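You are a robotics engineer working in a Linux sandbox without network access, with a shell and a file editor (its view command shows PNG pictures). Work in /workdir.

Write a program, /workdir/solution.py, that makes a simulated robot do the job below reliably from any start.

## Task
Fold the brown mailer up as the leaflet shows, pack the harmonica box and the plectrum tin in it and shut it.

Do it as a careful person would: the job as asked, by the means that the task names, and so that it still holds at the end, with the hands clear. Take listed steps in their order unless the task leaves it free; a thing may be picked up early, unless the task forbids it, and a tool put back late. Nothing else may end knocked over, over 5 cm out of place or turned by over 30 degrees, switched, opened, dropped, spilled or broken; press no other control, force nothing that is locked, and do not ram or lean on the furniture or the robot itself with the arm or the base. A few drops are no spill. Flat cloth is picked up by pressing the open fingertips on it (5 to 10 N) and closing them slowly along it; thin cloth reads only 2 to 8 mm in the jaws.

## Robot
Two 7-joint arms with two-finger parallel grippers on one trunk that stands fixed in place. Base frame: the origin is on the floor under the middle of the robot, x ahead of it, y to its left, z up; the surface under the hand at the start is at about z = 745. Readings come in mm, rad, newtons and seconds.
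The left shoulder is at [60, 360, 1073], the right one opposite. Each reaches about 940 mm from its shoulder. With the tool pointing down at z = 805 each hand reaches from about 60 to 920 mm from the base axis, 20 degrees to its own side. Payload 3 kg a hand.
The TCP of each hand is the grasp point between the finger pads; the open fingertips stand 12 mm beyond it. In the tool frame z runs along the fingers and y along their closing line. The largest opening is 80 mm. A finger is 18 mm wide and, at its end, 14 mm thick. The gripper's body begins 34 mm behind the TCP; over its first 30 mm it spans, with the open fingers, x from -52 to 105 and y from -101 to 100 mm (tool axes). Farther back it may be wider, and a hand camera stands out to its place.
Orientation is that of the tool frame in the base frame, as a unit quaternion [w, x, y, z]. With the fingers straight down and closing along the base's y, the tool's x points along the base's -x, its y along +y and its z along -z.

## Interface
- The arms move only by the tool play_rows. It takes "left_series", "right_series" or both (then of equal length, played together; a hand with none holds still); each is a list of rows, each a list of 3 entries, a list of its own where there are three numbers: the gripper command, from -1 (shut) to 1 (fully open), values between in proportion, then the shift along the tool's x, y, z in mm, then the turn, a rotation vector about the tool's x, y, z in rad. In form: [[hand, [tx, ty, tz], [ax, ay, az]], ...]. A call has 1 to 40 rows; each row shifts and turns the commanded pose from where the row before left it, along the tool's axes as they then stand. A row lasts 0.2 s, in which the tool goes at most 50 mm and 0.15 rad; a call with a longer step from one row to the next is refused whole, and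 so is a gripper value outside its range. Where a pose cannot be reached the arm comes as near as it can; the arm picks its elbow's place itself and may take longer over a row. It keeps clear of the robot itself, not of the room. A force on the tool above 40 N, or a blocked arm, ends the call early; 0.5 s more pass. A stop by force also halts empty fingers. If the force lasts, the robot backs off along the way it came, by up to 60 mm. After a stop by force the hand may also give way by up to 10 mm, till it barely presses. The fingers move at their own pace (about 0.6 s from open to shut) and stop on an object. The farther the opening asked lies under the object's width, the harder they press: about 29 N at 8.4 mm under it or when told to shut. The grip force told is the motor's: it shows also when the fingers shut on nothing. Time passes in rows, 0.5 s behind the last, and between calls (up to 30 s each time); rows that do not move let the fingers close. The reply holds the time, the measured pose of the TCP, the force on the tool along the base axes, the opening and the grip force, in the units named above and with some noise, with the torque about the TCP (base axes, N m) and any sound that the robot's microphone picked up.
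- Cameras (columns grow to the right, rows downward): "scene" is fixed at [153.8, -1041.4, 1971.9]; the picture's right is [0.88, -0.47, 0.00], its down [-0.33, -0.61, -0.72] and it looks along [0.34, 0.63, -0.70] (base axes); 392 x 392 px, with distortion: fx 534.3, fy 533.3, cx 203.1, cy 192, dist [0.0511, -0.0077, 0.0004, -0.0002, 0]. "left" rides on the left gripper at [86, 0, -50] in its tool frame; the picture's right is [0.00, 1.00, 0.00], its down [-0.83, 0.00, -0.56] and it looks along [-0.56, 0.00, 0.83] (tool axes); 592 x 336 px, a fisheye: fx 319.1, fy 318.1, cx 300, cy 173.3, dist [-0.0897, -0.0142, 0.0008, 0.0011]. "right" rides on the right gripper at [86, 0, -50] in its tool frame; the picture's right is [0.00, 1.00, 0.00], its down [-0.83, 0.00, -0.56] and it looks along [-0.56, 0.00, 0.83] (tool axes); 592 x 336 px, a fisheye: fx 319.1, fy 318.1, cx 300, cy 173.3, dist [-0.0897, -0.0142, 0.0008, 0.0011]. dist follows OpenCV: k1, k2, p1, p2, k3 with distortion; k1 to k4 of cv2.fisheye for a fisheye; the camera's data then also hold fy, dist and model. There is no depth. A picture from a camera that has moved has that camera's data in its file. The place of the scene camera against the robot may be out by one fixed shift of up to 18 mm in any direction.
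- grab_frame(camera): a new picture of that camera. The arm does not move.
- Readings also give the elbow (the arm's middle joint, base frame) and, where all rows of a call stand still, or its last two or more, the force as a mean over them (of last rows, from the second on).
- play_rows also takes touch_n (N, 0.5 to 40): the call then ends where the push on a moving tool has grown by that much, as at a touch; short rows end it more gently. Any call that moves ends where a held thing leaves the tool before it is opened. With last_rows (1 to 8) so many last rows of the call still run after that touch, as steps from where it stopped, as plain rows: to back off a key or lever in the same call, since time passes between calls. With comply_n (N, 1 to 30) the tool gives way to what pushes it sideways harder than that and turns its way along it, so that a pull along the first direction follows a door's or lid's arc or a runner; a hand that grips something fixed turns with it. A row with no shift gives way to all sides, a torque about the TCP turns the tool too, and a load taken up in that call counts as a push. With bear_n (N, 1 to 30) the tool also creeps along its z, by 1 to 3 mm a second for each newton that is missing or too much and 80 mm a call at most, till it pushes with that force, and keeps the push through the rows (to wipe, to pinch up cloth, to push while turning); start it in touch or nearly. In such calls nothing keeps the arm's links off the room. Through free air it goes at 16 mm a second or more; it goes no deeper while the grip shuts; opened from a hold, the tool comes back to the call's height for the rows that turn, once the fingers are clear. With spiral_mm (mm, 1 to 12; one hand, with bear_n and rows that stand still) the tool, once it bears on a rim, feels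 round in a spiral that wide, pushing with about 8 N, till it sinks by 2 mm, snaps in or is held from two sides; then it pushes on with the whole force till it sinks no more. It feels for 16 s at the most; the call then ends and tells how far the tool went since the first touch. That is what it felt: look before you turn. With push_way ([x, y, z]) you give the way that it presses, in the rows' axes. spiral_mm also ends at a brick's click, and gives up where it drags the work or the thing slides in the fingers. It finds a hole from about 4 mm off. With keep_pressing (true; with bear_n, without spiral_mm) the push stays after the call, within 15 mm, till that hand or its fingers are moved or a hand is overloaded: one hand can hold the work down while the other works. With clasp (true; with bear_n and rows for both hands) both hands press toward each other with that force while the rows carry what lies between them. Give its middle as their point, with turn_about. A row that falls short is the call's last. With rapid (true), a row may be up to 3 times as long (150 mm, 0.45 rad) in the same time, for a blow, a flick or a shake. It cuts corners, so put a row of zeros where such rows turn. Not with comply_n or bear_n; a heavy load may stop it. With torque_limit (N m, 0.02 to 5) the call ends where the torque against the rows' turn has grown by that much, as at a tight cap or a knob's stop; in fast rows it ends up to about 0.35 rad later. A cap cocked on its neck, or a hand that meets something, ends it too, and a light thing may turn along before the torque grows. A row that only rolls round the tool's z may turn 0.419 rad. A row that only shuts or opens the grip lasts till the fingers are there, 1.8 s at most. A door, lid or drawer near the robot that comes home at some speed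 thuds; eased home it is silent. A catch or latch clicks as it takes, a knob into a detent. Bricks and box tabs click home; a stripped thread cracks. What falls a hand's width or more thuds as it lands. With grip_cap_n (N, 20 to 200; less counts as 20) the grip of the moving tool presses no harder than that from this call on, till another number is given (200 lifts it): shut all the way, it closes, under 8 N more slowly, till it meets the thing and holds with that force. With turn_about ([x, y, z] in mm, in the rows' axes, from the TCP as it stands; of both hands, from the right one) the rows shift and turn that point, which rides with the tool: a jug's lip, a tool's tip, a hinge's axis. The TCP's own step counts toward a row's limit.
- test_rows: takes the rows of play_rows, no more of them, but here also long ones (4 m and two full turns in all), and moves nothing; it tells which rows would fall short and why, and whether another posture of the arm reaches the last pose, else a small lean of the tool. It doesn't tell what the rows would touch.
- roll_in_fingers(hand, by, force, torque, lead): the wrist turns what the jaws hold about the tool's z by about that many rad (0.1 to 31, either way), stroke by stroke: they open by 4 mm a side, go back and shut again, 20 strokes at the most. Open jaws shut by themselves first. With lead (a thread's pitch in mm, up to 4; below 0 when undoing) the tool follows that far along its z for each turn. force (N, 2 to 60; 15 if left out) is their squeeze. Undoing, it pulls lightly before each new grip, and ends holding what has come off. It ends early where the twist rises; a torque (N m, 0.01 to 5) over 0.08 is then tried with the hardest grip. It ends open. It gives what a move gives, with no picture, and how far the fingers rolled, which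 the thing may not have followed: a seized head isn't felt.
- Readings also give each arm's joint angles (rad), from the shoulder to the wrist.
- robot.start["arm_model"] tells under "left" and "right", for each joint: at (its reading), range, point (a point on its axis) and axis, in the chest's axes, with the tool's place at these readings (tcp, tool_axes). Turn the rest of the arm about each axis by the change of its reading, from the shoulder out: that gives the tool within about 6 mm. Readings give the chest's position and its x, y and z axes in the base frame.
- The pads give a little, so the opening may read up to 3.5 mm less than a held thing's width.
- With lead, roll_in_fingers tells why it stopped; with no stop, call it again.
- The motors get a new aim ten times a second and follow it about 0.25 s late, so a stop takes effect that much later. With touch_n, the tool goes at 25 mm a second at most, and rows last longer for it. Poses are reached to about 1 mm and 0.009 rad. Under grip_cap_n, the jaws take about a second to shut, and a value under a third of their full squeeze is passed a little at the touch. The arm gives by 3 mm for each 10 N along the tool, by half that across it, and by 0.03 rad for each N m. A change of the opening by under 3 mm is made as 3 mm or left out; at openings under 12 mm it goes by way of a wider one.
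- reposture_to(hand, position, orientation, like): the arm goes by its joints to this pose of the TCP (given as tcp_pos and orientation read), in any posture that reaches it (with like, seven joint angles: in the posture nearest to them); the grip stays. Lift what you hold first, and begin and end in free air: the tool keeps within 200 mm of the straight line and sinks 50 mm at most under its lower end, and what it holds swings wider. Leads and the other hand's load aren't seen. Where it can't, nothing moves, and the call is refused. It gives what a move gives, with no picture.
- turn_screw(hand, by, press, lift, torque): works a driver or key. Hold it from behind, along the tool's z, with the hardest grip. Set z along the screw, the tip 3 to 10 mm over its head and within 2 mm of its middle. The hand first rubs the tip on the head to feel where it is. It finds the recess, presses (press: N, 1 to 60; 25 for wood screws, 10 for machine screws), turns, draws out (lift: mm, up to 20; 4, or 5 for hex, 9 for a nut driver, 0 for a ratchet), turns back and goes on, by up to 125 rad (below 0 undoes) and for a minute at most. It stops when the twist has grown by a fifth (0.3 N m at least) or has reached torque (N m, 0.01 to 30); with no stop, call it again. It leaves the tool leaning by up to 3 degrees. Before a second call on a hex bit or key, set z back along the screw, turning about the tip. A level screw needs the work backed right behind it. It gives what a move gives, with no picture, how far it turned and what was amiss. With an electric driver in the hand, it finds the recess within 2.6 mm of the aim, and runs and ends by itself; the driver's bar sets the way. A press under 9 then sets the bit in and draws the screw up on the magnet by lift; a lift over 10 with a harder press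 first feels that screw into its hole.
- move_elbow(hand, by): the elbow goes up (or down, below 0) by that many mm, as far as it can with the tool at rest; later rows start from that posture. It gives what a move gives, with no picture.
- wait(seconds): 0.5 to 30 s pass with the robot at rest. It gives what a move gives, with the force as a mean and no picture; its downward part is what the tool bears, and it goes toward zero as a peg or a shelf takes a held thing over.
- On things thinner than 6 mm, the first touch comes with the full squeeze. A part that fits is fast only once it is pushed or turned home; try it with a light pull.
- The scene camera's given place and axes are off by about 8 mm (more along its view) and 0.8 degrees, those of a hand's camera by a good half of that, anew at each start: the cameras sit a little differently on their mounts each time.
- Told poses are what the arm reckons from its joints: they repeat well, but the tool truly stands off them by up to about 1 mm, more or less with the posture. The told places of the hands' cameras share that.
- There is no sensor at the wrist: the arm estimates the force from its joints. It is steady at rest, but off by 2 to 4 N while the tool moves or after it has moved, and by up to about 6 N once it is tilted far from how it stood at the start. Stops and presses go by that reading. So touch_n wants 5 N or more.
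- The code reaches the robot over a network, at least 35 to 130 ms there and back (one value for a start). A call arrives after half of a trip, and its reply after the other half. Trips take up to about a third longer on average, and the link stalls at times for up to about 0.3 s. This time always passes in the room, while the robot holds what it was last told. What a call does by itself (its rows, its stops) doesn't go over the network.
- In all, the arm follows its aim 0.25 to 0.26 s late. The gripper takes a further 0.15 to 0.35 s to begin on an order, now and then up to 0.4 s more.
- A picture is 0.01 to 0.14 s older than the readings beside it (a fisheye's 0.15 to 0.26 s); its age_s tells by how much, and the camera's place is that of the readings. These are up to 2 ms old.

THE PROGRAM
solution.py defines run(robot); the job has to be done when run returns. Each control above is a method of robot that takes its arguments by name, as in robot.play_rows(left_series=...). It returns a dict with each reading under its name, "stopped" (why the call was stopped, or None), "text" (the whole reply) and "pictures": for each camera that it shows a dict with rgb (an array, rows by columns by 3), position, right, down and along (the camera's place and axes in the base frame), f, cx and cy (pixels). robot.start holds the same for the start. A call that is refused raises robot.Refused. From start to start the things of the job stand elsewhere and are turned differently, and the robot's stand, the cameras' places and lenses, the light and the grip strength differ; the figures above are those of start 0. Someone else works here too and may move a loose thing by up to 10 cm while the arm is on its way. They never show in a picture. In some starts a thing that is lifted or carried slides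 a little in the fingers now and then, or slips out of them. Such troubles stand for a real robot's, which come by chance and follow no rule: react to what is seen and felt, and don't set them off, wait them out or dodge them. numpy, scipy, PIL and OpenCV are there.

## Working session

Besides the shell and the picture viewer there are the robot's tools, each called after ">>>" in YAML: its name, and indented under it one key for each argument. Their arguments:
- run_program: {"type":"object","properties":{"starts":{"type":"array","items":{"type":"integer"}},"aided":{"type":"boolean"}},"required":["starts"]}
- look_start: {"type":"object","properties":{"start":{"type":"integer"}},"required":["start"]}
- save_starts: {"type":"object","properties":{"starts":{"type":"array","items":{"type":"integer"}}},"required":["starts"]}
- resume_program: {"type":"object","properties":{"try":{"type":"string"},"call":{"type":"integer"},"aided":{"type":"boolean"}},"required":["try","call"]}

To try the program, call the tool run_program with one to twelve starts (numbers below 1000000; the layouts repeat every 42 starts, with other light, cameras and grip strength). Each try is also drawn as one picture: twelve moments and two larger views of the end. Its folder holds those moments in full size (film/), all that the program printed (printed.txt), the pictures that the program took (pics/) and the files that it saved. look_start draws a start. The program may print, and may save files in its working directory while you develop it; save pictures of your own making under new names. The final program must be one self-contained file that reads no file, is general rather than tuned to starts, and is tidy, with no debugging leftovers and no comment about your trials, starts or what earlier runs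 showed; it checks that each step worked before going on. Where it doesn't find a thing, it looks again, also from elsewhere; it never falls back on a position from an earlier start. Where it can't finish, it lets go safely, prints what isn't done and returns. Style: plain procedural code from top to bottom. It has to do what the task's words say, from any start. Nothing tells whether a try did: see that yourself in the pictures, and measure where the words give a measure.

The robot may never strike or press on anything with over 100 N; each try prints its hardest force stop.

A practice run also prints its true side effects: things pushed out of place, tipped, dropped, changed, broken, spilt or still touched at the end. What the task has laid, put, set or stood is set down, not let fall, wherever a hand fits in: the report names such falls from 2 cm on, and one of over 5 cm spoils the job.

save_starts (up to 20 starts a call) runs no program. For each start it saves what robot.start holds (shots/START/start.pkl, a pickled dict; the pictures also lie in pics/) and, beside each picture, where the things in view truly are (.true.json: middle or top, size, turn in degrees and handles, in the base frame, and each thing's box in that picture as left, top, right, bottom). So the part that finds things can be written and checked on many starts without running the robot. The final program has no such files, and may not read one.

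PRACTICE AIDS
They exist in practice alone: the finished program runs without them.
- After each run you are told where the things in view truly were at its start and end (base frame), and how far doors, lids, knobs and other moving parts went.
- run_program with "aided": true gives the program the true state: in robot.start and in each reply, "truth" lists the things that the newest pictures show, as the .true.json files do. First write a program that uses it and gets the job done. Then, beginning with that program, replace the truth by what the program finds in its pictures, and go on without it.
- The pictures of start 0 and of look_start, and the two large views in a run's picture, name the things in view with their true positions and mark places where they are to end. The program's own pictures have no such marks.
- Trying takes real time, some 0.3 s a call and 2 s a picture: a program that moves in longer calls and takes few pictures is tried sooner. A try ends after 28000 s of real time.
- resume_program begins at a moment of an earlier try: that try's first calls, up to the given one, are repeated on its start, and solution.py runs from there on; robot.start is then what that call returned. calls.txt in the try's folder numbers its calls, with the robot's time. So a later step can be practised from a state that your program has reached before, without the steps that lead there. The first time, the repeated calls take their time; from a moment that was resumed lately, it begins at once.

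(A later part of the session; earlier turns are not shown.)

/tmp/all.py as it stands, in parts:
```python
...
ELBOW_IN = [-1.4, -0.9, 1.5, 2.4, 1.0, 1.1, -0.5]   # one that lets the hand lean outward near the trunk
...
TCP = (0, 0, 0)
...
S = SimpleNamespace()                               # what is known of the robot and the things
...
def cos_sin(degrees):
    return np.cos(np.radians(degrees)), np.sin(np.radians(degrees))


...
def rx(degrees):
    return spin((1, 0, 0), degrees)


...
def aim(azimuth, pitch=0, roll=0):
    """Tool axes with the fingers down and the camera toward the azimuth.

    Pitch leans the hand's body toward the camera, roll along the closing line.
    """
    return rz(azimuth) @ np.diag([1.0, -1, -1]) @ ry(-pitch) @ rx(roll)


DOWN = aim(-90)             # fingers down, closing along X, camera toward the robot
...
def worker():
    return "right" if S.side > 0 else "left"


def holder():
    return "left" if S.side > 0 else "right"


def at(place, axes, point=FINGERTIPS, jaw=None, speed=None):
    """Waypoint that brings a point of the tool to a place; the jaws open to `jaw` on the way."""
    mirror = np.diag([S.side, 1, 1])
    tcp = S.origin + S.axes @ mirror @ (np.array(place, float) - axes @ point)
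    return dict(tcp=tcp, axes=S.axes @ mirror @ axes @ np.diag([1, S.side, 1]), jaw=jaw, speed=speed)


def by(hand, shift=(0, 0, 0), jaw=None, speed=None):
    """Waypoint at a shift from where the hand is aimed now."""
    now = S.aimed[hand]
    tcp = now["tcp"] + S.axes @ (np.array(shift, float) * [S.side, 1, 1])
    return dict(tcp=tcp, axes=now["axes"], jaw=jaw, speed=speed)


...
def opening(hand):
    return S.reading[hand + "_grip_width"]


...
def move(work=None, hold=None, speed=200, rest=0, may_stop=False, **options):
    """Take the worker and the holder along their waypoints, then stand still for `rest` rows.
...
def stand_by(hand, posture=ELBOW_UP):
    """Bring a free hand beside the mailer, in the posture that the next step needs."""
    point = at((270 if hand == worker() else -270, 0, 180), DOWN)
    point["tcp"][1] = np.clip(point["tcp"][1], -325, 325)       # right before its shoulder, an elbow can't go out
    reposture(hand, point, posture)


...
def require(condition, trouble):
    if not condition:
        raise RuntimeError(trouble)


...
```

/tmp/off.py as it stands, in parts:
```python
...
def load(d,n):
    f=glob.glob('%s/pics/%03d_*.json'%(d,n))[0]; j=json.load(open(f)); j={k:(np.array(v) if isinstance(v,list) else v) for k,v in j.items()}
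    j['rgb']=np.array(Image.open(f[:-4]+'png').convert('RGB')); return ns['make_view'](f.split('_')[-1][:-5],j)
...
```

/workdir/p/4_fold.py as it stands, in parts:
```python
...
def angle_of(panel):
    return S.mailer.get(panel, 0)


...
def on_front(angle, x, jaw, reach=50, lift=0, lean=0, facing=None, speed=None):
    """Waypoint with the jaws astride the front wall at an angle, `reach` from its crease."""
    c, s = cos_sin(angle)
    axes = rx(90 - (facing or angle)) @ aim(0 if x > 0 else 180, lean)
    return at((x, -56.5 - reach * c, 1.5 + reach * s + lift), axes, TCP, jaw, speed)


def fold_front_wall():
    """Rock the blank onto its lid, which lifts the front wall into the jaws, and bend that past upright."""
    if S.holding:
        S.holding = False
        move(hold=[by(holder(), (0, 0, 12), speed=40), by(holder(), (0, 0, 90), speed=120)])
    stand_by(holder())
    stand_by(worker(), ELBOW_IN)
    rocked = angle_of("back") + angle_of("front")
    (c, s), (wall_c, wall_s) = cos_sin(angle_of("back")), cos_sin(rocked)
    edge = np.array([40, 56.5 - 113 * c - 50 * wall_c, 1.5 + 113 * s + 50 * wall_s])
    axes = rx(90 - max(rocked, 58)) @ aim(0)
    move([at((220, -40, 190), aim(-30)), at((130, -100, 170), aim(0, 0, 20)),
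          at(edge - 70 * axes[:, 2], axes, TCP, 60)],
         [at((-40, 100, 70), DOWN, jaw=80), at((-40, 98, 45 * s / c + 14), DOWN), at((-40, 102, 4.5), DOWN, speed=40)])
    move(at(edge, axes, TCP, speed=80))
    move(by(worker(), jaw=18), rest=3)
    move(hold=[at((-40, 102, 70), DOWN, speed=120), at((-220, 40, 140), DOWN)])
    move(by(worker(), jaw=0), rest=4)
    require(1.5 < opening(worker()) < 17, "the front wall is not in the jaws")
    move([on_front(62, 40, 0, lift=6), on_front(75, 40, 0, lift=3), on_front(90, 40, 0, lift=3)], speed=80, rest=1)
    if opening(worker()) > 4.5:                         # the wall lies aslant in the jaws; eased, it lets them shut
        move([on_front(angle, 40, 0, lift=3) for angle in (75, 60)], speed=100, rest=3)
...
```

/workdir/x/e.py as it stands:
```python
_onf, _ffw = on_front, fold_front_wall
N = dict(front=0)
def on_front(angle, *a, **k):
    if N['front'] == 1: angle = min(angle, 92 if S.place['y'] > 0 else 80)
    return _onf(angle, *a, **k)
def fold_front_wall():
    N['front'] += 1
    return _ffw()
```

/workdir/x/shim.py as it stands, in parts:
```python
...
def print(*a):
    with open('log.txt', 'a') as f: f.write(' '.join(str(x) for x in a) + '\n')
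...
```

```bash
cd /workdir && for d in runs/074_start26 runs/074_start41; do echo "== $d"; sed -n '/start_back_wall/,$p' $d/log.txt | cut -c1-210; done
```

```text
== runs/074_start26
57 113s start_back_wall > B=22
      seen ok 0.04 -0.1,-1.4,-0.9 tip -2/0
63 127s   . M0,5,22 y0 t22
64 129s   . M0,5,22 y0 t22
65 133s   . M0,4,20 y0 t20
66 136s   . M0,4,20 y0 t20
67 138s   . |r w11.2 > F=15 M1,0,17 y0 t17
68 141s   . |r w2.9 > F=87 M0,1,3 y0 t2
69 142s   . |r w2.9 M0,2,3 y0 t2
70 144s   . |r w2.9 > F=62
73 152s   hold_flap |l F1,-3,17 e0,0,6 |r w2.9 > lo=-3 M1,0,3 y0 t0
76 158s   leave_card |l F1,-3,17 e0,0,6 > F=47 lo=-0
77 160s   . |l F1,-3,18 e0,0,6
77 160s fold_front_wall |l F1,-3,18 e0,0,6
      seen ok 0.02 2.4,-2.8,-0.5 F 45/47; tip 0/0
80 165s   . M-2,3,1 y0 t0
83 175s   . M-2,7,21 y0 t21
   !! call 84 ["right hand : row 1 (row 1:  meet the robot's body; short by 7.0 mm and 0.0 rad)"]
   !! call 85 ["right hand : row 1 (row 1:  meet the robot's body; short by 21.0 mm and 0.0 rad)"]
   !! call 87 ["right hand : row 2 (row 2:  meet the robot's body; short by 14.0 mm and 0.0 rad)"]
89 188s   . |r e0,-24,57 M-2,7,21 y0 t21
90 192s   . |r e0,-24,57 M-2,7,21 y0 t21
91 194s   . |r e0,-24,57 M-2,7,21 y0 t21
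92 196s   . |r e0,-24,57 M-2,7,21 y0 t21
Trouble with the front: the front wall is not in the jaws
98 208s back_off M-2,7,21 y0 t21
      seen ok 0.03 0.2,-0.5,-0.3 F 51/46; tip 18/21
104 220s   . M0,4,21 y0 t21
   !! call 105 ['right hand : row 4 (row 4:  meet the other arm; short by 13.0 mm and 0.0 rad)']
   !! call 106 ['right hand : row 1 (row 1:  meet the other arm; short by 27.0 mm and 0.0 rad)']
106 222s   . M0,4,21 y0 t21
107 227s   . M0,4,21 y0 t21
108 229s   . M0,4,21 y0 t21
109 231s   . |r w2.2 M0,4,21 y0 t21
   !! call 110 ['stopped in row 11 (right hand): the held thing left the tool; the commanded pose is now the measured one']
112 236s   . > F=38 M0,56,1 y0 t0
113 238s   . M-2,62,1 y1 t0
114 240s   . M-1,58,1 y0 t0
118 249s   hold_flap |l F0,-3,16 e0,1,6 M-1,58,1 y0 t0
121 255s   leave_card |l F0,-3,16 e0,1,6 M-1,58,1 y0 t0
122 258s   . |l F0,-3,16 e0,1,6 M-1,58,1 y0 t0
122 258s fold_front_wall |l F0,-3,16 e0,1,6 M-1,58,1 y0 t0
      seen ok 0.01 2.4,-3.1,-0.1 F 35/36; tip -1/0
124 260s FAILED the front does not stay folded |l F0,-3,16 e0,1,6 M-2,3,1 y0 t0
fold:1096 < fold_end_walls:1613 < run:1816
== runs/074_start41
41 85s start_back_wall |r F2,5,3 > B=21 M-1,-3,0 y0 t0
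      seen ok 0.02 0.7,-0.2,0.6 tip -1/0
47 99s   . M-1,4,22 y0 t22
48 100s   . M-1,4,22 y0 t22
49 104s   . M-1,4,21 y0 t20
50 106s   . M-1,4,21 y0 t20
51 108s   . |r w10.5 > F=16 M-1,0,17 y0 t16
52 111s   . |r w2.8 > F=76 M-1,1,3 y0 t3
53 112s   . |r w2.8 M-1,1,3 y0 t3
54 114s   . |r w2.8 > F=61
58 122s   hold_flap |l F1,-3,15 e0,0,5 |r w2.8 M-2,0,4 y0 t0
61 128s   leave_card |l F1,-3,14 e0,0,5 > F=40
62 130s   . |l F1,-3,14 e0,0,5
62 130s fold_front_wall |l F1,-3,14 e0,0,5
      seen ok 0.01 1.2,-0.1,-0.2 F 41/40; tip 0/0
65 134s   .
68 143s   . M-2,4,20 y0 t20
69 145s   . M-2,4,20 y0 t20
70 148s   . M-2,4,20 y0 t20
71 150s   . M-2,4,20 y0 t20
72 153s   . |r w2.8 M-2,3,20 y0 t20
73 155s   . |r w2.8 > F=87 M-2,1,3 y0 t2
74 157s   . |r w2.8 > F=123
75 160s   . |r w2.8 > F=63 M-3,0,1 y0 t1
78 167s   hold_flap |l F0,-3,15 e0,0,6 |r w2.8 M-3,-1,2 y0 t0
81 173s   leave_card |l F0,-3,15 e0,0,6 M-3,-1,1 y0 t0
82 175s   . |l F0,-3,14 e0,0,6 M-3,-1,1 y0 t0
82 175s fold_front_wall |l F0,-3,14 e0,0,6 M-3,-1,1 y0 t0
      seen ok 0.01 0.7,0.3,0.3 F 62/62; tip -0/0
88 192s fold_back_wall |l F-1,-4,17 e0,0,6 > B=64
      seen ok 0.00 0.6,-0.1,0.3 B 63/64
```

```bash
cd /workdir && python3 - <<'EOF'
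import pickle,numpy as np
np.set_printoptions(suppress=True,precision=2,linewidth=200)
for d in ('runs/074_start26','runs/074_start41'):
    print(d)
    for r in pickle.load(open(d+'/rec.pkl','rb')):
        if (57<=r['call']<=110 and '26' in d[-2:]) or (41<=r['call']<=72 and '41' in d[-2:]):
            q=r['r']; print(r['call'],np.array(q['right_tcp_pos']),np.array(q['right_joint angles']),np.array(q['right_elbow']), np.array(q['left_tcp_pos']))
EOF
sed -n 76,92p runs/074_start26/calls.txt | cut -c1-200
```

```text
runs/074_start26
57 [ 607.7 -102.3  881.2] [-0.1   0.52  0.35  2.07  1.33  0.92 -0.87] [ 284.8 -354.9 1309. ] [470.7 100.6 867.3]
58 [ 429.7 -150.1 1007. ] [ 0.1  -0.31  0.41  2.56  0.16  0.87 -0.65] [  33.1 -330.  1397.1] [ 430.6  230.3 1007. ]
63 [327.5  -1.3 864.6] [-0.49 -1.04  1.88  2.6   1.34  0.42 -1.27] [-155.9 -157.  1210.1] [561.5  80.  761. ]
64 [363.9  -1.  805.4] [-0.77 -1.07  2.1   2.46  1.57  0.3  -1.49] [-103.9 -102.9 1189. ] [561.5  79.9 761.1]
65 [364.1  -1.1 805.3] [-0.77 -1.07  2.1   2.46  1.57  0.3  -1.49] [-103.8 -101.9 1188.1] [561.5  80.  761.1]
66 [364.2  -1.3 805.3] [-0.77 -1.07  2.1   2.46  1.57  0.3  -1.49] [-103.8 -103.  1188. ] [498.8 259.7 896.3]
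67 [364.2  -1.5 806.4] [-0.76 -1.07  2.1   2.46  1.56  0.29 -1.48] [-105.9 -102.9 1187.8] [498.9 259.4 896.7]
68 [402.9  -0.8 799.8] [-1.12 -0.91  2.01  2.29  1.24  0.85 -1.56] [   7.9  -84.1 1239. ] [499.  259.3 896.7]
69 [405.   -1.2 799.4] [-1.15 -0.9   2.02  2.27  1.23  0.88 -1.57] [  15.9  -83.  1240. ] [499.  259.3 896.7]
70 [381.   -2.  792.8] [-0.88 -1.04  2.11  2.41  1.55  0.37 -1.56] [ -73.1  -89.  1198. ] [499.1 259.4 896.6]
72 [380.7  -1.2 792.7] [-0.88 -1.03  2.11  2.41  1.55  0.38 -1.56] [ -73.1  -89.  1198. ] [458.9 237.1 766.3]
73 [380.7  -1.2 792.4] [-0.88 -1.04  2.11  2.41  1.55  0.38 -1.56] [ -73.2  -89.1 1196.9] [458.9 236.9 762.1]
74 [380.3  -1.2 792.9] [-0.88 -1.04  2.11  2.41  1.55  0.38 -1.56] [ -73.1  -88.8 1198. ] [458.9 236.9 762.1]
75 [362.7  -1.8 831.2] [-0.74 -0.97  1.99  2.5   1.41  0.4  -1.45] [ -96. -116. 1224.] [458.9 236.9 762.1]
76 [362.3  -1.3 830.7] [-0.74 -0.97  1.99  2.5   1.41  0.4  -1.45] [ -96. -116. 1223.] [458.9 236.9 762.1]
77 [ 400.  -160.2  926.5] [-0.76 -0.8   1.37  2.65  0.99  0.99 -1.22] [ -38.9 -153.1 1306. ] [458.9 236.9 762.1]
78 [ 430.1 -150.6 1006.8] [-0.78 -0.82  1.21  2.49  0.83  1.18 -1.16] [ -36.9 -156.9 1308.9] [458.9 236.9 762.1]
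80 [ 430.5 -150.5 1006.5] [-0.78 -0.82  1.21  2.49  0.83  1.18 -1.16] [ -36.9 -156.9 1308.9] [458.5 237.2 845.3]
83 [363.1  -3.2 900. ] [-0.56 -1.16  1.67  2.53  1.33  0.79 -1.41] [-144.9 -136.1 1192.1] [559.6  74.6 760.7]
89 [365.5  -3.2 892.3] [-0.58 -1.16  1.7   2.52  1.35  0.78 -1.42] [-141.9 -132.  1190.1] [559.5  74.5 760.8]
90 [365.5  -3.2 892.3] [-0.58 -1.16  1.7   2.52  1.35  0.78 -1.42] [-141.9 -132.  1190.1] [559.5  74.5 760.8]
91 [365.6  -3.2 892.3] [-0.58 -1.16  1.7   2.52  1.35  0.78 -1.42] [-141.9 -132.  1190.1] [498.8 255.3 896.4]
92 [365.5  -3.2 892.4] [-0.58 -1.16  1.7   2.52  1.35  0.78 -1.42] [-141.9 -132.  1190.1] [498.8 255.2 896.5]
93 [365.5  -3.2 892.4] [-0.58 -1.16  1.7   2.52  1.35  0.78 -1.42] [-141.9 -132.  1190.1] [498.8 255.3 896.5]
94 [365.  -18.2 932.2] [-0.51 -1.14  1.57  2.57  1.26  0.82 -1.42] [-149.8 -148.9 1206.1] [498.7 255.2 896.5]
95 [ 364.5  -64.2 1002.5] [-0.4  -1.17  1.3   2.66  1.11  0.95 -1.47] [-170. -177. 1216.] [498.8 255.3 896.5]
96 [ 364.5  -64.1 1002.5] [-0.4  -1.17  1.3   2.66  1.11  0.95 -1.47] [-170. -177. 1216.] [498.8 255.3 896.5]
97 [ 364.5  -64.1 1002.5] [-0.4  -1.17  1.3   2.66  1.11  0.95 -1.47] [-170. -177. 1216.] [498.7 270.5 937.1]
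98 [ 364.5  -64.1 1002.5] [-0.4  -1.17  1.3   2.66  1.11  0.95 -1.47] [-170. -177. 1216.] [ 500.1  315.2 1006.8]
99 [ 425.6 -154.7 1007.2] [-0.82 -0.95  1.21  2.5   0.93  1.27 -1.23] [ -48.1 -131.8 1280. ] [ 429.1  226.1 1007. ]
104 [367.1  -1.3 894. ] [-0.59 -1.16  1.68  2.51  1.35  0.83 -1.44] [-138.2 -128.  1190.1] [562.   77.3 761. ]
106 [381.6  -1.3 854.2] [-0.7  -1.17  1.8   2.46  1.45  0.76 -1.5 ] [-116.9 -107.  1179.3] [562.1  77.3 761. ]
107 [381.6  -1.3 854.2] [-0.7  -1.17  1.8   2.46  1.45  0.76 -1.5 ] [-116.9 -107.  1179.3] [562.1  77.3 761.1]
108 [381.7  -1.4 854.2] [-0.7  -1.17  1.8   2.46  1.45  0.76 -1.5 ] [-116.9 -107.  1179.3] [500.9 258.2 896.5]
109 [381.7  -1.4 854.3] [-0.7  -1.17  1.8   2.46  1.45  0.76 -1.5 ] [-116.9 -107.  1179.3] [501.2 257.7 896.7]
runs/074_start41
41 [ 613.  -172.1  881.6] [ 0.38  0.51 -0.33  2.06  1.44  1.25 -0.94] [ 277.1 -303.  1311. ] [468.8  28.9 868.7]
42 [ 430.6 -221.7 1007.3] [ 0.6  -0.39 -0.25  2.64 -0.12  0.88 -0.6 ] [  34.1 -402.1 1396.1] [ 428.4  158.4 1007.5]
47 [324.7 -71.9 865.4] [-0.42 -0.98  1.87  2.76  1.54  0.35 -1.5 ] [-159.2 -175.1 1229.9] [557.8  10.2 761.5]
48 [362.3 -71.5 806. ] [-0.69 -1.12  2.06  2.6   1.88  0.38 -1.77] [-127.1 -112.7 1174.9] [557.9  10.2 761.7]
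49 [362.4 -71.6 806.2] [-0.69 -1.12  2.06  2.6   1.88  0.38 -1.77] [-127.1 -112.7 1174.9] [557.9  10.2 761.7]
50 [362.5 -71.5 806.1] [-0.69 -1.12  2.06  2.59  1.88  0.38 -1.77] [-127.1 -112.7 1174.9] [494.6 190.1 896.8]
51 [362.7 -71.5 806.2] [-0.68 -1.13  2.07  2.59  1.89  0.37 -1.77] [-128.9 -113.1 1171.9] [494.6 189.6 896.6]
52 [392.2 -71.7 798.7] [-0.94 -1.    1.94  2.51  1.52  0.73 -1.77] [ -45.9  -86.9 1217.1] [494.6 189.7 896.6]
53 [392.2 -71.7 798.7] [-0.94 -1.    1.94  2.51  1.52  0.73 -1.77] [ -45.9  -86.9 1217.1] [494.6 189.7 896.6]
54 [379.4 -71.2 793.5] [-0.8  -1.1   2.05  2.55  1.81  0.47 -1.8 ] [ -95.9  -94.9 1182.1] [494.7 189.7 896.6]
56 [379.2 -71.2 793.3] [-0.8  -1.1   2.05  2.55  1.81  0.47 -1.8 ] [ -95.9  -94.9 1182.1] [454.6 167.9 766.2]
57 [379.1 -71.  792.7] [-0.8  -1.1   2.05  2.55  1.81  0.47 -1.8 ] [ -96.1  -94.1 1182.2] [454.3 167.5 761.8]
58 [379.1 -71.  792.7] [-0.8  -1.1   2.05  2.55  1.81  0.47 -1.8 ] [ -96.1  -94.1 1182.2] [454.3 167.5 761.9]
59 [378.8 -71.1 792.7] [-0.8  -1.1   2.05  2.55  1.83  0.47 -1.81] [ -97.   -95.2 1180.9] [454.3 167.5 761.9]
60 [360.8 -71.3 831.1] [-0.67 -1.01  1.94  2.64  1.67  0.46 -1.71] [-114.9 -123.9 1216. ] [454.4 167.6 761.9]
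61 [360.7 -71.7 831.4] [-0.67 -1.01  1.94  2.64  1.65  0.46 -1.7 ] [-114.9 -123.9 1216. ] [454.4 167.5 761.9]
62 [ 398.8 -231.5  926.9] [-0.81 -0.85  1.29  2.74  1.02  1.02 -1.42] [ -36.  -142.9 1298. ] [454.4 167.5 761.9]
63 [ 427.9 -221.  1006.7] [-0.83 -0.9   1.13  2.58  0.86  1.21 -1.36] [ -36.  -142.9 1298. ] [454.4 167.6 761.9]
65 [ 428.4 -220.9 1006.5] [-0.84 -0.9   1.13  2.58  0.85  1.21 -1.36] [ -36.  -142.9 1298. ] [454.1 167.6 846.2]
68 [349.  -72.7 888.8] [-0.46 -0.94  1.75  2.75  1.42  0.41 -1.53] [-141.1 -170.  1247. ] [558.   10.2 760.7]
69 [382.8 -72.1 827.4] [-0.76 -1.    2.    2.59  1.75  0.36 -1.81] [ -93.9 -108.  1213. ] [558.   10.3 760.8]
70 [382.9 -72.2 827.2] [-0.77 -1.    2.    2.59  1.75  0.36 -1.81] [ -93.9 -108.  1213. ] [558.   10.3 760.8]
71 [383.  -72.3 827.1] [-0.77 -1.    2.    2.59  1.75  0.36 -1.81] [ -93.9 -108.  1213. ] [493.8 189.6 896.6]
72 [382.9 -72.3 827.3] [-0.76 -1.    2.    2.59  1.75  0.36 -1.81] [ -93.9 -108.  1213. ] [493.9 189.  896.9]
76 157.8 s play_rows
77 160.4 s play_rows
78 162.0 s play_rows
79 162.1 s grab_frame
80 164.6 s play_rows
81 168.1 s reposture_to
82 170.6 s reposture_to
83 175.1 s play_rows
84 175.9 s play_rows
85 176.7 s play_rows
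86 180.5 s play_rows
87 181.5 s play_rows
88 187.5 s play_rows
89 188.3 s play_rows
90 191.8 s play_rows
91 194.2 s play_rows
92 196.4 s play_rows
```

```bash
cd /workdir && python3 - <<'EOF'
s=open('p/4_fold.py').read()
old=s[s.index('    rocked = angle_of("back") + angle_of("front")'):s.index('         [at((-40, 100, 70), DOWN, jaw=80), at((-40, 98')]
new='''    (c, s), (wall_c, wall_s) = cos_sin(angle_of("back")), cos_sin(angle_of("back") + angle_of("front"))
    edge, axes = (40, 56.5 - 113 * c - 50 * wall_c, 1.5 + 113 * s + 50 * wall_s), rx(32) @ aim(0)
    move([at((220, -40, 190), aim(-30)), at((130, -100, 170), aim(0, 0, 20)), at((40, -132, 122), axes, TCP, 60)],
'''
s=s.replace(old,new)
open('p/4_fold.py','w').write(s)
EOF
sed -n 146,175p p/4_fold.py; ./mk last=2 extra=x/e.py verbose=fold_front_wall && awk 'length>120' p/*.py
```

```text
def fold_front_wall():
    """Rock the blank onto its lid, which lifts the front wall into the jaws, and bend that past upright."""
    if S.holding:
        S.holding = False
        move(hold=[by(holder(), (0, 0, 12), speed=40), by(holder(), (0, 0, 90), speed=120)])
    stand_by(holder())
    stand_by(worker(), ELBOW_IN)
    (c, s), (wall_c, wall_s) = cos_sin(angle_of("back")), cos_sin(angle_of("back") + angle_of("front"))
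    edge, axes = (40, 56.5 - 113 * c - 50 * wall_c, 1.5 + 113 * s + 50 * wall_s), rx(32) @ aim(0)
    move([at((220, -40, 190), aim(-30)), at((130, -100, 170), aim(0, 0, 20)), at((40, -132, 122), axes, TCP, 60)],
         [at((-40, 100, 70), DOWN, jaw=80), at((-40, 98, 45 * s / c + 14), DOWN), at((-40, 102, 4.5), DOWN, speed=40)])
    move(at(edge, axes, TCP, speed=80))
    move(by(worker(), jaw=18), rest=3)
    move(hold=[at((-40, 102, 70), DOWN, speed=120), at((-220, 40, 140), DOWN)])
    move(by(worker(), jaw=0), rest=4)
    require(1.5 < opening(worker()) < 17, "the front wall is not in the jaws")
    move([on_front(62, 40, 0, lift=6), on_front(75, 40, 0, lift=3), on_front(90, 40, 0, lift=3)], speed=80, rest=1)
    if opening(worker()) > 4.5:                         # the wall lies aslant in the jaws; eased, it lets them shut
        move([on_front(angle, 40, 0, lift=3) for angle in (75, 60)], speed=100, rest=3)
        move([on_front(angle, 40, 0, lift=3) for angle in (75, 90)], speed=100)
    move([on_front(angle, 40, 0, lift=3) for angle in (105, 115, 125)], speed=100, rest=1)
    move([on_front(angle, 40, 0, lift=2) for angle in (105, 85, 64)], speed=150)
    slide_back()
    hold_flap()
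    leave_card((0, -18, 38))
    move([on_front(64, 40, 40, 110), at((200, -60, 170), aim(-30))])


def fold_back_wall():
```

>>> run_program:
  starts: [26,3,41]
  aided: true

```text
start 26: the program ran to its end; ended at 261 s after 126 calls; force stops 0; side effects: none; picture: runs/075_start26/film.png
truly, at the start (base frame, mm): brown mailer middle [427.0, 162.0, 746.0], turned -104.0 degrees; harmonica box middle [588.0, 331.0, 756.0], turned 180.0 degrees; brown mailer inside top [431.0, 161.0, 748.0], turned -104.0 degrees; plectrum tin middle [655.0, -123.0, 754.0], turned -106.0 degrees; brown mailer right back ear middle [485.0, 35.0, 746.0], turned to 0.0 degrees (shut 90.0, open 0.0); brown mailer right inner wall middle [383.0, -22.0, 746.0], turned to 0.0 degrees (shut 90.0, open 0.0); brown mailer right wall top middle [391.0, 11.0, 746.0], turned to 0.0 degrees (shut 90.0, open 0.0); brown mailer right lid wing middle [573.0, 24.0, 746.0], turned to 0.0 degrees (shut 90.0, open 0.0); brown mailer right outer wall middle [399.0, 45.0, 746.0], turned to -0.0 degrees (shut 90.0, open 0.0); brown mailer left inner wall middle [471.0, 346.0, 746.0], turned to 0.0 degrees (shut 90.0, open 0.0); brown mailer left wall top middle [463.0, 313.0, 746.0], turned to 0.0 degrees (shut 90.0, open 0.0); brown mailer back wall middle [512.0, 141.0, 746.0], turned to -0.0 degrees (shut 90.0, open 0.0); brown mailer left outer wall middle [455.0, 279.0, 746.0], turned to -0.0 degrees (shut 90.0, open 0.0); brown mailer lid middle [596.0, 121.0, 746.0], turned to -0.0 degrees (shut 90.0, open 0.0); brown mailer right front ear middle [317.0, 75.0, 746.0], turned to -0.0 degrees (shut 90.0, open 0.0); brown mailer left back ear middle [537.0, 249.0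, 746.0], turned to 0.0 degrees (shut 90.0, open 0.0)
truly, at the end (base frame, mm): brown mailer middle [517.0, 41.0, 747.0], turned -91.0 degrees; harmonica box middle [624.0, 329.0, 756.0], turned 90.0 degrees; brown mailer inside top [521.0, 40.0, 748.0], turned -91.0 degrees; plectrum tin middle [632.0, -247.0, 754.0], turned -90.0 degrees; brown mailer right front ear middle [434.0, -68.0, 764.0], turned to 0.0 degrees (shut 90.0, open 0.0); brown mailer left front ear middle [437.0, 152.0, 764.0], turned to 0.0 degrees (shut 90.0, open 0.0); brown mailer right inner wall middle [514.0, -149.0, 747.0], turned to -0.0 degrees (shut 90.0, open 0.0); brown mailer left inner wall middle [519.0, 230.0, 747.0], turned to 0.0 degrees (shut 90.0, open 0.0); brown mailer right wall top middle [514.0, -114.0, 747.0], turned to 0.0 degrees (shut 90.0, open 0.0); brown mailer left wall top middle [519.0, 195.0, 747.0], turned to -0.0 degrees (shut 90.0, open 0.0); brown mailer right outer wall middle [515.0, -79.0, 747.0], turned to 0.0 degrees (shut 90.0, open 0.0); brown mailer left outer wall middle [518.0, 160.0, 747.0], turned to 0.0 degrees (shut 90.0, open 0.0); brown mailer left back ear middle [603.0, 149.0, 757.0], turned to -0.0 degrees (shut 90.0, open 0.0); brown mailer right back ear middle [600.0, -71.0, 757.0], turned to 0.0 degrees (shut 90.0, open 0.0); brown mailer left lid wing middle [685.0, 138.0, 789.0], turned to 0.0 degrees (shut 90.0, open 0.0); brown mailer right lid wing middle [682.0, -62.0, 789.0], turned to 0.0 degrees (shut 90.0, open 0.0)
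truly, parts that move: brown mailer right back ear turns from 90 (shut) to 0 (open) degrees: 0 at the start, 0 to 0 on the way, 0 at the end; brown mailer right inner wall turns from 90 (shut) to 0 (open) degrees: 0 at the start, -0.1 to 0 on the way, -0 at the end; brown mailer right wall top turns from 90 (shut) to 0 (open) degrees: 0 at the start, -0.1 to 0 on the way, 0 at the end; brown mailer right lid wing turns from 90 (shut) to 0 (open) degrees: 0 at the start, 0 to 0 on the way, 0 at the end; brown mailer right outer wall turns from 90 (shut) to 0 (open) degrees: -0 at the start, -0 to 0.3 on the way, 0 at the end; brown mailer left inner wall turns from 90 (shut) to 0 (open) degrees: 0 at the start, 0 to 1.2 on the way, 0 at the end; brown mailer left wall top turns from 90 (shut) to 0 (open) degrees: 0 at the start, 0 to 0.6 on the way, -0 at the end; brown mailer back wall turns from 90 (shut) to 0 (open) degrees: -0 at the start, -2.8 to 24.4 on the way, 20.9 at the end

start 3: the program ran to its end; ended at 249 s after 127 calls; force stops 0; side effects: none; picture: runs/075_start3/film.png
truly, at the start (base frame, mm): brown mailer middle [449.0, 72.0, 746.0], turned -65.0 degrees; harmonica box middle [575.0, 368.0, 756.0], turned -69.0 degrees; brown mailer inside top [453.0, 74.0, 748.0], turned -65.0 degrees; plectrum tin middle [693.0, -99.0, 754.0], turned -31.0 degrees; brown mailer left lid wing middle [564.0, 237.0, 746.0], turned to 0.0 degrees (shut 90.0, open 0.0); brown mailer left back ear middle [481.0, 209.0, 746.0], turned to 0.0 degrees (shut 90.0, open 0.0); brown mailer lid middle [607.0, 147.0, 746.0], turned to -0.0 degrees (shut 90.0, open 0.0); brown mailer tuck flap middle [682.0, 182.0, 746.0], turned to -0.0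 degrees (shut 90.0, open 0.0); brown mailer left wall top middle [383.0, 212.0, 746.0], turned to 0.0 degrees (shut 90.0, open 0.0); brown mailer left inner wall middle [368.0, 243.0, 746.0], turned to 0.0 degrees (shut 90.0, open 0.0); brown mailer back wall middle [529.0, 110.0, 746.0], turned to -0.0 degrees (shut 90.0, open 0.0); brown mailer left outer wall middle [398.0, 181.0, 746.0], turned to -0.0 degrees (shut 90.0, open 0.0); brown mailer right inner wall middle [530.0, -99.0, 746.0], turned to 0.0 degrees (shut 90.0, open 0.0); brown mailer right wall top middle [515.0, -68.0, 746.0], turned to 0.0 degrees (shut 90.0, open 0.0); brown mailer right lid wing middle [650.0, 56.0, 746.0], turned to 0.0 degrees (shut 90.0, open 0.0); brown mailer left front ear middle [324.0, 135.0, 746.0], turned to -0.0 degrees (shut 90.0, open 0.0)
truly, at the end (base frame, mm): brown mailer middle [466.0, 103.0, 768.0], turned -90.0 degrees; harmonica box middle [624.0, 367.0, 756.0], turned -90.0 degrees; brown mailer inside top [470.0, 103.0, 768.0], turned -90.0 degrees; plectrum tin middle [632.0, -187.0, 754.0], turned 89.0 degrees; brown mailer right front ear middle [402.0, -7.0, 817.0], turned to 0.0 degrees (shut 90.0, open 0.0); brown mailer left front ear middle [403.0, 213.0, 817.0], turned to 0.0 degrees (shut 90.0, open 0.0); brown mailer right inner wall middle [465.0, -87.0, 768.0], turned to -0.0 degrees (shut 90.0, open 0.0); brown mailer left inner wall middle [467.0, 292.0, 768.0], turned to 0.1 degrees (shut 90.0, open 0.0); brown mailer right wall top middle [465.0, -52.0, 768.0], turned to 0.0 degrees (shut 90.0, open 0.0); brown mailer left wall top middle [467.0, 257.0, 768.0], turned to -0.0 degrees (shut 90.0, open 0.0); brown mailer right outer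 wall middle [465.0, -17.0, 768.0], turned to 0.1 degrees (shut 90.0, open 0.0); brown mailer left outer wall middle [467.0, 223.0, 768.0], turned to 0.0 degrees (shut 90.0, open 0.0); brown mailer front wall middle [402.0, 103.0, 818.0], turned to 46.5 degrees (shut 90.0, open 0.0); brown mailer right back ear middle [548.0, -8.0, 747.0], turned to 0.1 degrees (shut 90.0, open 0.0); brown mailer left back ear middle [549.0, 212.0, 747.0], turned to -0.0 degrees (shut 90.0, open 0.0); reel nut middle [390.0, -305.0, 752.0], turned -90.0 degrees
truly, parts that move: brown mailer left lid wing turns from 90 (shut) to 0 (open) degrees: 0 at the start, 0 to 0 on the way, 0 at the end; brown mailer left back ear turns from 90 (shut) to 0 (open) degrees: 0 at the start, 0 to 0 on the way, -0 at the end; brown mailer lid turns from 90 (shut) to 0 (open) degrees: -0 at the start, -3.3 to 6.8 on the way, 0.1 at the end; brown mailer tuck flap turns from 90 (shut) to 0 (open) degrees: -0 at the start, -0.3 to 1.3 on the way, 1.2 at the end; brown mailer left wall top turns from 90 (shut) to 0 (open) degrees: 0 at the start, 0 to 1.3 on the way, -0 at the end; brown mailer left inner wall turns from 90 (shut) to 0 (open) degrees: 0 at the start, 0 to 2 on the way, 0.1 at the end; brown mailer back wall turns from 90 (shut) to 0 (open) degrees: -0 at the start, -4.6 to 24.8 on the way, 21.5 at the end; brown mailer left outer wall turns from 90 (shut) to 0 (open) degrees: -0 at the start, -3 to 0.1 on the way, 0 at the end

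start 41: the program ran to its end; ended at 198 s after 88 calls; force stops 0; side effects: band mailer left inner is still touched; picture: runs/075_start41/film.png
truly, at the start (base frame, mm): brown mailer middle [454.0, -133.0, 746.0], turned -98.0 degrees; harmonica box middle [606.0, 133.0, 756.0], turned 47.0 degrees; brown mailer inside top [458.0, -134.0, 748.0], turned -98.0 degrees; plectrum tin middle [629.0, -355.0, 754.0], turned 94.0 degrees; brown mailer right inner wall middle [428.0, -321.0, 746.0], turned to 0.0 degrees (shut 90.0, open 0.0); brown mailer right wall top middle [433.0, -287.0, 746.0], turned to 0.0 degrees (shut 90.0, open 0.0); brown mailer right outer wall middle [438.0, -252.0, 746.0], turned to -0.0 degrees (shut 90.0, open 0.0); brown mailer right back ear middle [525.0, -254.0, 746.0], turned to 0.0 degrees (shut 90.0, open 0.0); reel table middle [465.0, -520.0, 752.0], turned -90.0 degrees; reel nut middle [390.0, -505.0, 752.0], turned -90.0 degrees; brown mailer left inner wall middle [481.0, 54.0, 746.0], turned to 0.0 degrees (shut 90.0, open 0.0); brown mailer right lid wing middle [613.0, -257.0, 746.0], turned to 0.0 degrees (shut 90.0, open 0.0); brown mailer left wall top middle [476.0, 20.0, 746.0], turned to 0.0 degrees (shut 90.0, open 0.0); brown mailer right front ear middle [353.0, -230.0, 746.0], turned to -0.0 degrees (shut 90.0, open 0.0); brown mailer left outer wall middle [471.0, -15.0, 746.0], turned to -0.0 degrees (shut 90.0, open 0.0); brown mailer left back ear middle [555.0, -37.0, 746.0], turned to 0.0 degrees (shut 90.0, open 0.0)
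truly, at the end (base frame, mm): brown mailer middle [462.0, -27.0, 747.0], turned -89.0 degrees; harmonica box middle [624.0, 188.0, 756.0], turned -90.0 degrees; brown mailer inside top [466.0, -27.0, 748.0], turned -89.0 degrees; plectrum tin middle [629.0, -355.0, 754.0], turned 94.0 degrees; brown mailer left inner wall middle [459.0, 162.0, 746.0], turned to 0.1 degrees (shut 90.0, open 0.0); brown mailer left wall top middle [460.0, 127.0, 746.0], turned to -0.1 degrees (shut 90.0, open 0.0); brown mailer left outer wall middle [460.0, 93.0, 747.0], turned to 0.0 degrees (shut 90.0, open 0.0); brown mailer left back ear middle [531.0, 83.0, 773.0], turned to -0.6 degrees (shut 90.0, open 0.0); brown mailer left front ear middle [390.0, 82.0, 773.0], turned to 0.0 degrees (shut 90.0, open 0.0); brown mailer left lid wing middle [568.0, 74.0, 853.0], turned to 0.0 degrees (shut 90.0, open 0.0); brown mailer back wall middle [532.0, -27.0, 775.0], turned to 64.0 degrees (shut 90.0, open 0.0); brown mailer front wall middle [391.0, -28.0, 774.0], turned to 61.6 degrees (shut 90.0, open 0.0); brown mailer right lid wing middle [571.0, -126.0, 853.0], turned to -0.0 degrees (shut 90.0, open 0.0); brown mailer lid middle [569.0, -26.0, 853.0], turned to 1.1 degrees (shut 90.0, open 0.0); brown mailer right front ear middle [393.0, -138.0, 773.0], turned to -0.0 degrees (shut 90.0, open 0.0); brown mailer right inner wall middle [465.0, -217.0, 747.0], turned to 0.0 degrees (shut 90.0, open 0.0)
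truly, parts that move: brown mailer right inner wall turns from 90 (shut) to 0 (open) degrees: 0 at the start, 0 to 0.1 on the way, 0 at the end; brown mailer right wall top turns from 90 (shut) to 0 (open) degrees: 0 at the start, 0 to 0.1 on the way, 0.1 at the end; brown mailer right outer wall turns from 90 (shut) to 0 (open) degrees: -0 at the start, -0.1 to 0.5 on the way, 0.2 at the end; brown mailer right back ear turns from 90 (shut) to 0 (open) degrees: 0 at the start, -0.7 to 0 on the way, -0.7 at the end; brown mailer left inner wall turns from 90 (shut) to 0 (open) degrees: 0 at the start, 0 to 1.1 on the way, 0.1 at the end; brown mailer right lid wing turns from 90 (shut) to 0 (open) degrees: 0 at the start, 0 to 0 on the way, -0 at the end; brown mailer left wall top turns from 90 (shut) to 0 (open) degrees: 0 at the start, -0.1 to 0.7 on the way, -0.1 at the end; brown mailer right front ear turns from 90 (shut) to 0 (open) degrees: -0 at the start, -0 to -0 on the way, -0 at the end
```

```bash
cd /workdir && for d in runs/075_start26 runs/075_start3; do echo "== $d"; sed -n '/start_back_wall/,$p' $d/log.txt | cut -c1-170 | sed -n '1,3p;12,60p'; done; python3 - <<'EOF'
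import pickle,numpy as np
np.set_printoptions(suppress=True,precision=2,linewidth=200)
for d in ('runs/075_start26','runs/075_start3'):
    print(d); last=None
    for r in pickle.load(open(d+'/rec.pkl','rb')):
        if r['call']>=57:
            q=r['r']; p=np.array(q['right_tcp_pos'])
            if last is None or np.linalg.norm(p-last)>30: print(r['call'],p,np.array(q['right_joint angles']),np.array(q['right_elbow']))
            last=p
EOF
```

```text
== runs/075_start26
57 113s start_back_wall > B=22
      seen ok 0.04 0.2,-0.6,-0.9 tip -1/0
63 128s   . M0,6,23 y0 t23
77 158s   leave_card |l F0,-3,13 e0,0,4 > F=47
78 161s   . |l F0,-3,13 e0,0,4
78 161s fold_front_wall |l F0,-3,13 e0,0,4
      seen ok 0.02 2.4,-2.2,-0.7 F 46/47; tip 0/0
81 165s   .
84 175s   . |r w61.6 M-3,7,21 y0 t21
   !! call 85 ['right hand : row 4 (row 4:  meet the other arm; short by 6.0 mm and 0.0 rad)']
   !! call 86 ['right hand : row 1 (row 1:  meet the other arm; short by 18.0 mm and 0.0 rad)']
86 178s   . |r w61.6 M-3,7,21 y0 t21
87 181s   . M-3,6,20 y0 t20
88 184s   . M-3,6,20 y0 t20
89 187s   . |r w2.2 > F=41 M-3,6,19 y0 t19
90 190s   . |r w4.7 > F=45 M-2,43,0 y0 t0
91 192s   . |r w2.9 > F=37 M-1,31,0 y-1 t0
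   !! call 92 ['stopped in row 4 (right hand): the held thing left the tool; the commanded pose is now the measured one']
94 195s   . M-4,55,1 y0 t0
95 197s   . M-5,60,0 y0 t0
96 200s   . M-4,57,1 y0 t0
100 208s   hold_flap |l F4,-6,17 e1,1,6 M-4,57,1 y0 t0
103 215s   leave_card |l F4,-6,17 e1,1,6 M-4,57,1 y0 t0
104 216s   . |l F3,-7,17 e1,1,6 M-4,57,1 y0 t0
104 216s fold_front_wall |l F3,-7,17 e1,1,6 M-4,57,1 y0 t0
      seen ok 0.02 1.9,-2.1,-0.3 F 35/36; tip -1/0
107 222s   .
110 231s   . > L=13 T=4 M-1,5,18 y0 t17
   !! call 111 ['right hand : row 2 (row 2:  meet the other arm; short by 6.0 mm and 0.0 rad)']
   !! call 112 ['right hand : row 1 (row 1:  meet the other arm; short by 19.0 mm and 0.0 rad)']
   !! call 114 ['right hand : row 2 (row 2:  meet the other arm; short by 14.0 mm and 0.0 rad)']
114 237s   . |l F-1,-2,6 M-1,5,18 y0 t17
115 242s   . M-1,5,18 y0 t17
116 244s   . M-2,3,1 y0 t0
117 246s   . M-2,3,1 y0 t0
Trouble with the front: the front wall is not in the jaws
123 258s back_off M-2,3,1 y0 t0
      seen ok 0.03 0.9,-1.3,-0.2 tip -2/0
126 261s FAILED the front does not stay folded
fold:1096 < fold_end_walls:1610 < run:1813
== runs/075_start3
65 127s start_back_wall > B=23 M-4,2,1 y0 t0
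      seen ok 0.01 0.1,0.2,-0.1 tip -1/0
71 142s   . M0,5,23 y0 t23
85 170s   leave_card |l F1,-3,14 e1,0,5 > F=47
86 172s   . |l F1,-3,13 e1,0,5
86 172s fold_front_wall |l F1,-3,13 e1,0,5
      seen ok 0.01 1.6,-0.7,-0.1 F 48/47; tip -0/0
89 176s   .
92 186s   . M-2,6,22 y0 t22
   !! call 93 ['right hand : row 3 (row 3:  meet the other arm; short by 12.0 mm and 0.0 rad)']
   !! call 94 ['right hand : row 1 (row 1:  meet the other arm; short by 26.0 mm and 0.0 rad)']
96 192s   . |r e0,-35,19 M-2,6,22 y0 t22
97 194s   . |r e-1,-36,19 M-2,6,22 y0 t22
98 197s   . |r e-1,-35,19 M-2,6,22 y0 t22
99 198s   . |r e-1,-36,19 M-2,6,22 y0 t22
Trouble with the front: the front wall is not in the jaws
105 210s back_off M-2,6,22 y0 t22
      seen ok 0.01 0.5,0.4,-0.2 F 50/46; tip 19/22
111 222s   . M0,4,22 y0 t22
   !! call 112 ['right hand : row 3 (row 3:  meet the other arm; short by 12.0 mm and 0.0 rad)']
   !! call 113 ['right hand : row 1 (row 1:  meet the other arm; short by 27.0 mm and 0.0 rad)']
115 229s   . |r e0,-36,21 M0,4,22 y0 t22
116 231s   . |r e0,-36,21 M0,4,22 y0 t22
117 233s   . |r e0,-36,21 M0,4,22 y0 t22
118 235s   . |r e0,-36,21 M0,4,22 y0 t22
Trouble with the front: the front wall is not in the jaws
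124 246s back_off M0,4,22 y0 t22
      seen ok 0.00 0.4,0.6,-0.2 F 50/46; tip 19/22
127 249s FAILED the front does not stay folded M0,4,22 y0 t22
fold:1096 < fold_end_walls:1610 < run:1813
runs/075_start26
57 [ 608.8 -101.5  881. ] [-0.11  0.52  0.36  2.06  1.33  0.91 -0.87] [ 286.1 -356.1 1307.9]
58 [ 430.2 -149.6 1006.9] [ 0.09 -0.3   0.42  2.55  0.17  0.88 -0.65] [  33.1 -329.  1397.1]
63 [327.6   3.6 865.9] [-0.51 -0.98  1.89  2.6   1.23  0.37 -1.19] [-143.1 -156.1 1228. ]
64 [364.7   3.4 806. ] [-0.82 -1.    2.14  2.45  1.46  0.23 -1.42] [ -87.9 -101.  1206. ]
68 [402.8   2.8 799.4] [-1.16 -0.84  2.06  2.29  1.18  0.79 -1.51] [  21.9  -91.  1253.8]
76 [362.3   2.7 830.6] [-0.77 -0.93  2.02  2.49  1.33  0.36 -1.37] [ -84.9 -116.1 1234.1]
78 [ 397.3 -156.9  926.5] [-0.73 -0.74  1.35  2.66  0.95  0.95 -1.16] [ -35.  -166.9 1318.9]
79 [ 427.4 -147.  1006.7] [-0.74 -0.79  1.19  2.5   0.8   1.15 -1.11] [ -38.1 -167.8 1318. ]
84 [325.8   3.1 866.4] [-0.5  -1.    1.88  2.6   1.23  0.39 -1.17] [-148.  -158.  1223.1]
86 [374.6   1.5 844.2] [-0.74 -0.98  2.    2.5   1.34  0.3  -1.35] [ -97.  -115.2 1221. ]
90 [401.5  -0.1 800.6] [-1.15 -0.84  2.06  2.3   1.18  0.79 -1.5 ] [  19.8  -90.9 1254. ]
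96 [379.    1.2 794. ] [-0.91 -0.98  2.14  2.41  1.45  0.31 -1.46] [ -61.   -91.1 1212.2]
102 [360.    0.6 831.8] [-0.76 -0.92  2.01  2.5   1.31  0.36 -1.34] [ -87.  -117.9 1237. ]
104 [ 391.8 -160.5  926.4] [-0.7  -0.75  1.33  2.68  0.95  0.95 -1.15] [ -41.1 -169.  1317.9]
105 [ 422.3 -150.5 1007.1] [-0.71 -0.79  1.17  2.52  0.8   1.15 -1.1 ] [ -43.1 -171.1 1318. ]
110 [381.1   2.3 866.5] [-0.67 -1.06  1.9   2.5   1.36  0.42 -1.36] [-117.3 -119.1 1204.9]
119 [397.1 -13.4 894.4] [-0.67 -1.02  1.81  2.53  1.31  0.44 -1.41] [-109.9 -125.1 1223. ]
120 [396.3 -58.2 964.6] [-0.48 -1.    1.52  2.67  1.17  0.54 -1.44] [-136.2 -165.1 1247. ]
124 [ 479.2 -150.5 1007.5] [-0.98 -0.78  1.33  2.36  0.83  1.18 -1.17] [  11.  -141.9 1311. ]
runs/075_start3
57 [614.7   8.2 827.9] [ 0.12  0.73  0.34  1.87  1.46  0.78 -0.9 ] [ 323.9 -300.9 1255.9]
58 [614.8  54.1 827.4] [ 0.18  0.78  0.37  1.79  1.47  0.71 -0.86] [ 326.9 -280.9 1243.1]
61 [612.1 -42.  881.4] [ 0.03  0.56  0.34  1.99  1.4   0.86 -0.84] [ 293.  -327.  1298.9]
66 [ 429.2  -89.7 1006.1] [ 0.28 -0.2   0.35  2.46  0.08  0.87 -0.48] [  66.  -329.  1397.9]
71 [330.1  64.2 866.3] [-0.62 -0.94  1.93  2.46  0.99  0.36 -0.99] [-118.2 -139.1 1235.2]
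72 [367.9  63.9 809.5] [-0.88 -0.98  2.15  2.35  1.13  0.23 -1.13] [ -69.1  -94.1 1211.8]
76 [405.2  64.5 798.9] [-1.28 -0.8   2.21  2.14  1.01  0.74 -1.33] [  50.   -91.  1257.9]
84 [365.3  63.6 830.5] [-0.87 -0.89  2.08  2.36  1.05  0.34 -1.14] [ -59.1 -107.  1242. ]
86 [400.6 -96.2 926.3] [-0.75 -0.63  1.45  2.55  0.86  0.89 -1.  ] [ -16.  -178.  1332.9]
87 [ 431.4  -86.2 1006.3] [-0.73 -0.67  1.29  2.4   0.73  1.09 -0.95] [ -19.2 -182.  1334.9]
92 [328.2  62.5 866.2] [-0.61 -0.95  1.93  2.46  1.    0.37 -0.99] [-121.  -141.3 1234. ]
96 [357.5  61.7 851.6] [-0.74 -0.94  2.    2.41  1.03  0.31 -1.06] [ -90.9 -118.  1231.9]
101 [357.1  46.7 890.7] [-0.63 -0.91  1.86  2.48  0.99  0.37 -1.07] [-107.  -139.8 1247.9]
102 [357.3   2.1 960.6] [-0.4  -0.89  1.55  2.62  0.9   0.48 -1.12] [-134.1 -189.  1271.8]
106 [ 431.1  -88.6 1005.8] [-0.72 -0.65  1.28  2.4   0.72  1.09 -0.95] [ -17.1 -186.1 1337.8]
111 [330.4  63.5 867.4] [-0.59 -0.99  1.91  2.45  1.06  0.41 -1.03] [-127.9 -139.  1221.9]
115 [358.2  62.6 851.2] [-0.73 -0.99  1.99  2.4   1.1   0.35 -1.1 ] [-101.1 -116.  1219.2]
120 [358.2  47.9 891.1] [-0.62 -0.94  1.85  2.47  1.03  0.4  -1.1 ] [-111.9 -138.1 1240.1]
121 [357.5   3.2 961.4] [-0.4  -0.92  1.55  2.61  0.93  0.5  -1.14] [-139.  -186.  1265.1]
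125 [ 431.1  -87.3 1006.8] [-0.74 -0.7   1.29  2.4   0.77  1.11 -0.98] [ -24.  -176.1 1329.1]
```

```bash
cd /workdir && python3 - <<'EOF'
s=open('p/4_fold.py').read()
old=s[s.index('def fold_front_wall():'):s.index('    move(by(worker(), jaw=0), rest=4)\n    require(1.5 < opening(worker()) < 17')]
new='''def rock_into_jaws():
    """Rock the blank onto its lid, which lifts the flat front wall into the worker's jaws."""
    c, s = cos_sin(angle_of("back"))
    edge, axes = np.array([40, 56.5 - 163 * c, 1.5 + 163 * s]), rx(32) @ aim(0)
    move([at((220, -40, 190), aim(-30)), at((130, -100, 170), aim(0, 0, 20)),
          at(edge - 70 * axes[:, 2], axes, TCP, 60)],
         [at((-40, 100, 70), DOWN, jaw=80), at((-40, 98, 45 * s / c + 14), DOWN), at((-40, 102, 4.5), DOWN, speed=40)])
    move(at(edge, axes, TCP, speed=80))
    move(by(worker(), jaw=18), rest=3)
    move(hold=[at((-40, 102, 70), DOWN, speed=120), at((-220, 40, 140), DOWN)])


def fold_front_wall():
    """Take the front wall, whether it is flat or half raised, and bend it past upright."""
    if S.holding:
        S.holding = False
        move(hold=[by(holder(), (0, 0, 12), speed=40), by(holder(), (0, 0, 90), speed=120)])
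    stand_by(holder())
    stand_by(worker(), ELBOW_IN)
    if angle_of("front") < 22:
        rock_into_jaws()
    else:
        astride = on_front(angle_of("front"), 40, 36, 48, 6, facing=64, speed=80)
        move([at((200, -60, 170), aim(-30), jaw=36),
              dict(astride, tcp=astride["tcp"] - 70 * astride["axes"][:, 2], speed=None), astride])
'''
s=s.replace(old,new)
open('p/4_fold.py','w').write(s)
EOF
sed -i 's/92 if S.place\[.y.\] > 0 else 80/92 if S.place["y"] > 70 else 70 if S.place["y"] > 0 else 60/' x/e.py; cat x/e.py; ./mk last=2 extra=x/e.py verbose=fold_front_wall && awk 'length>120' p/*.py
```

```text
_onf, _ffw = on_front, fold_front_wall
N = dict(front=0)
def on_front(angle, *a, **k):
    if N['front'] == 1: angle = min(angle, 92 if S.place["y"] > 70 else 70 if S.place["y"] > 0 else 60)
    return _onf(angle, *a, **k)
def fold_front_wall():
    N['front'] += 1
    return _ffw()
```

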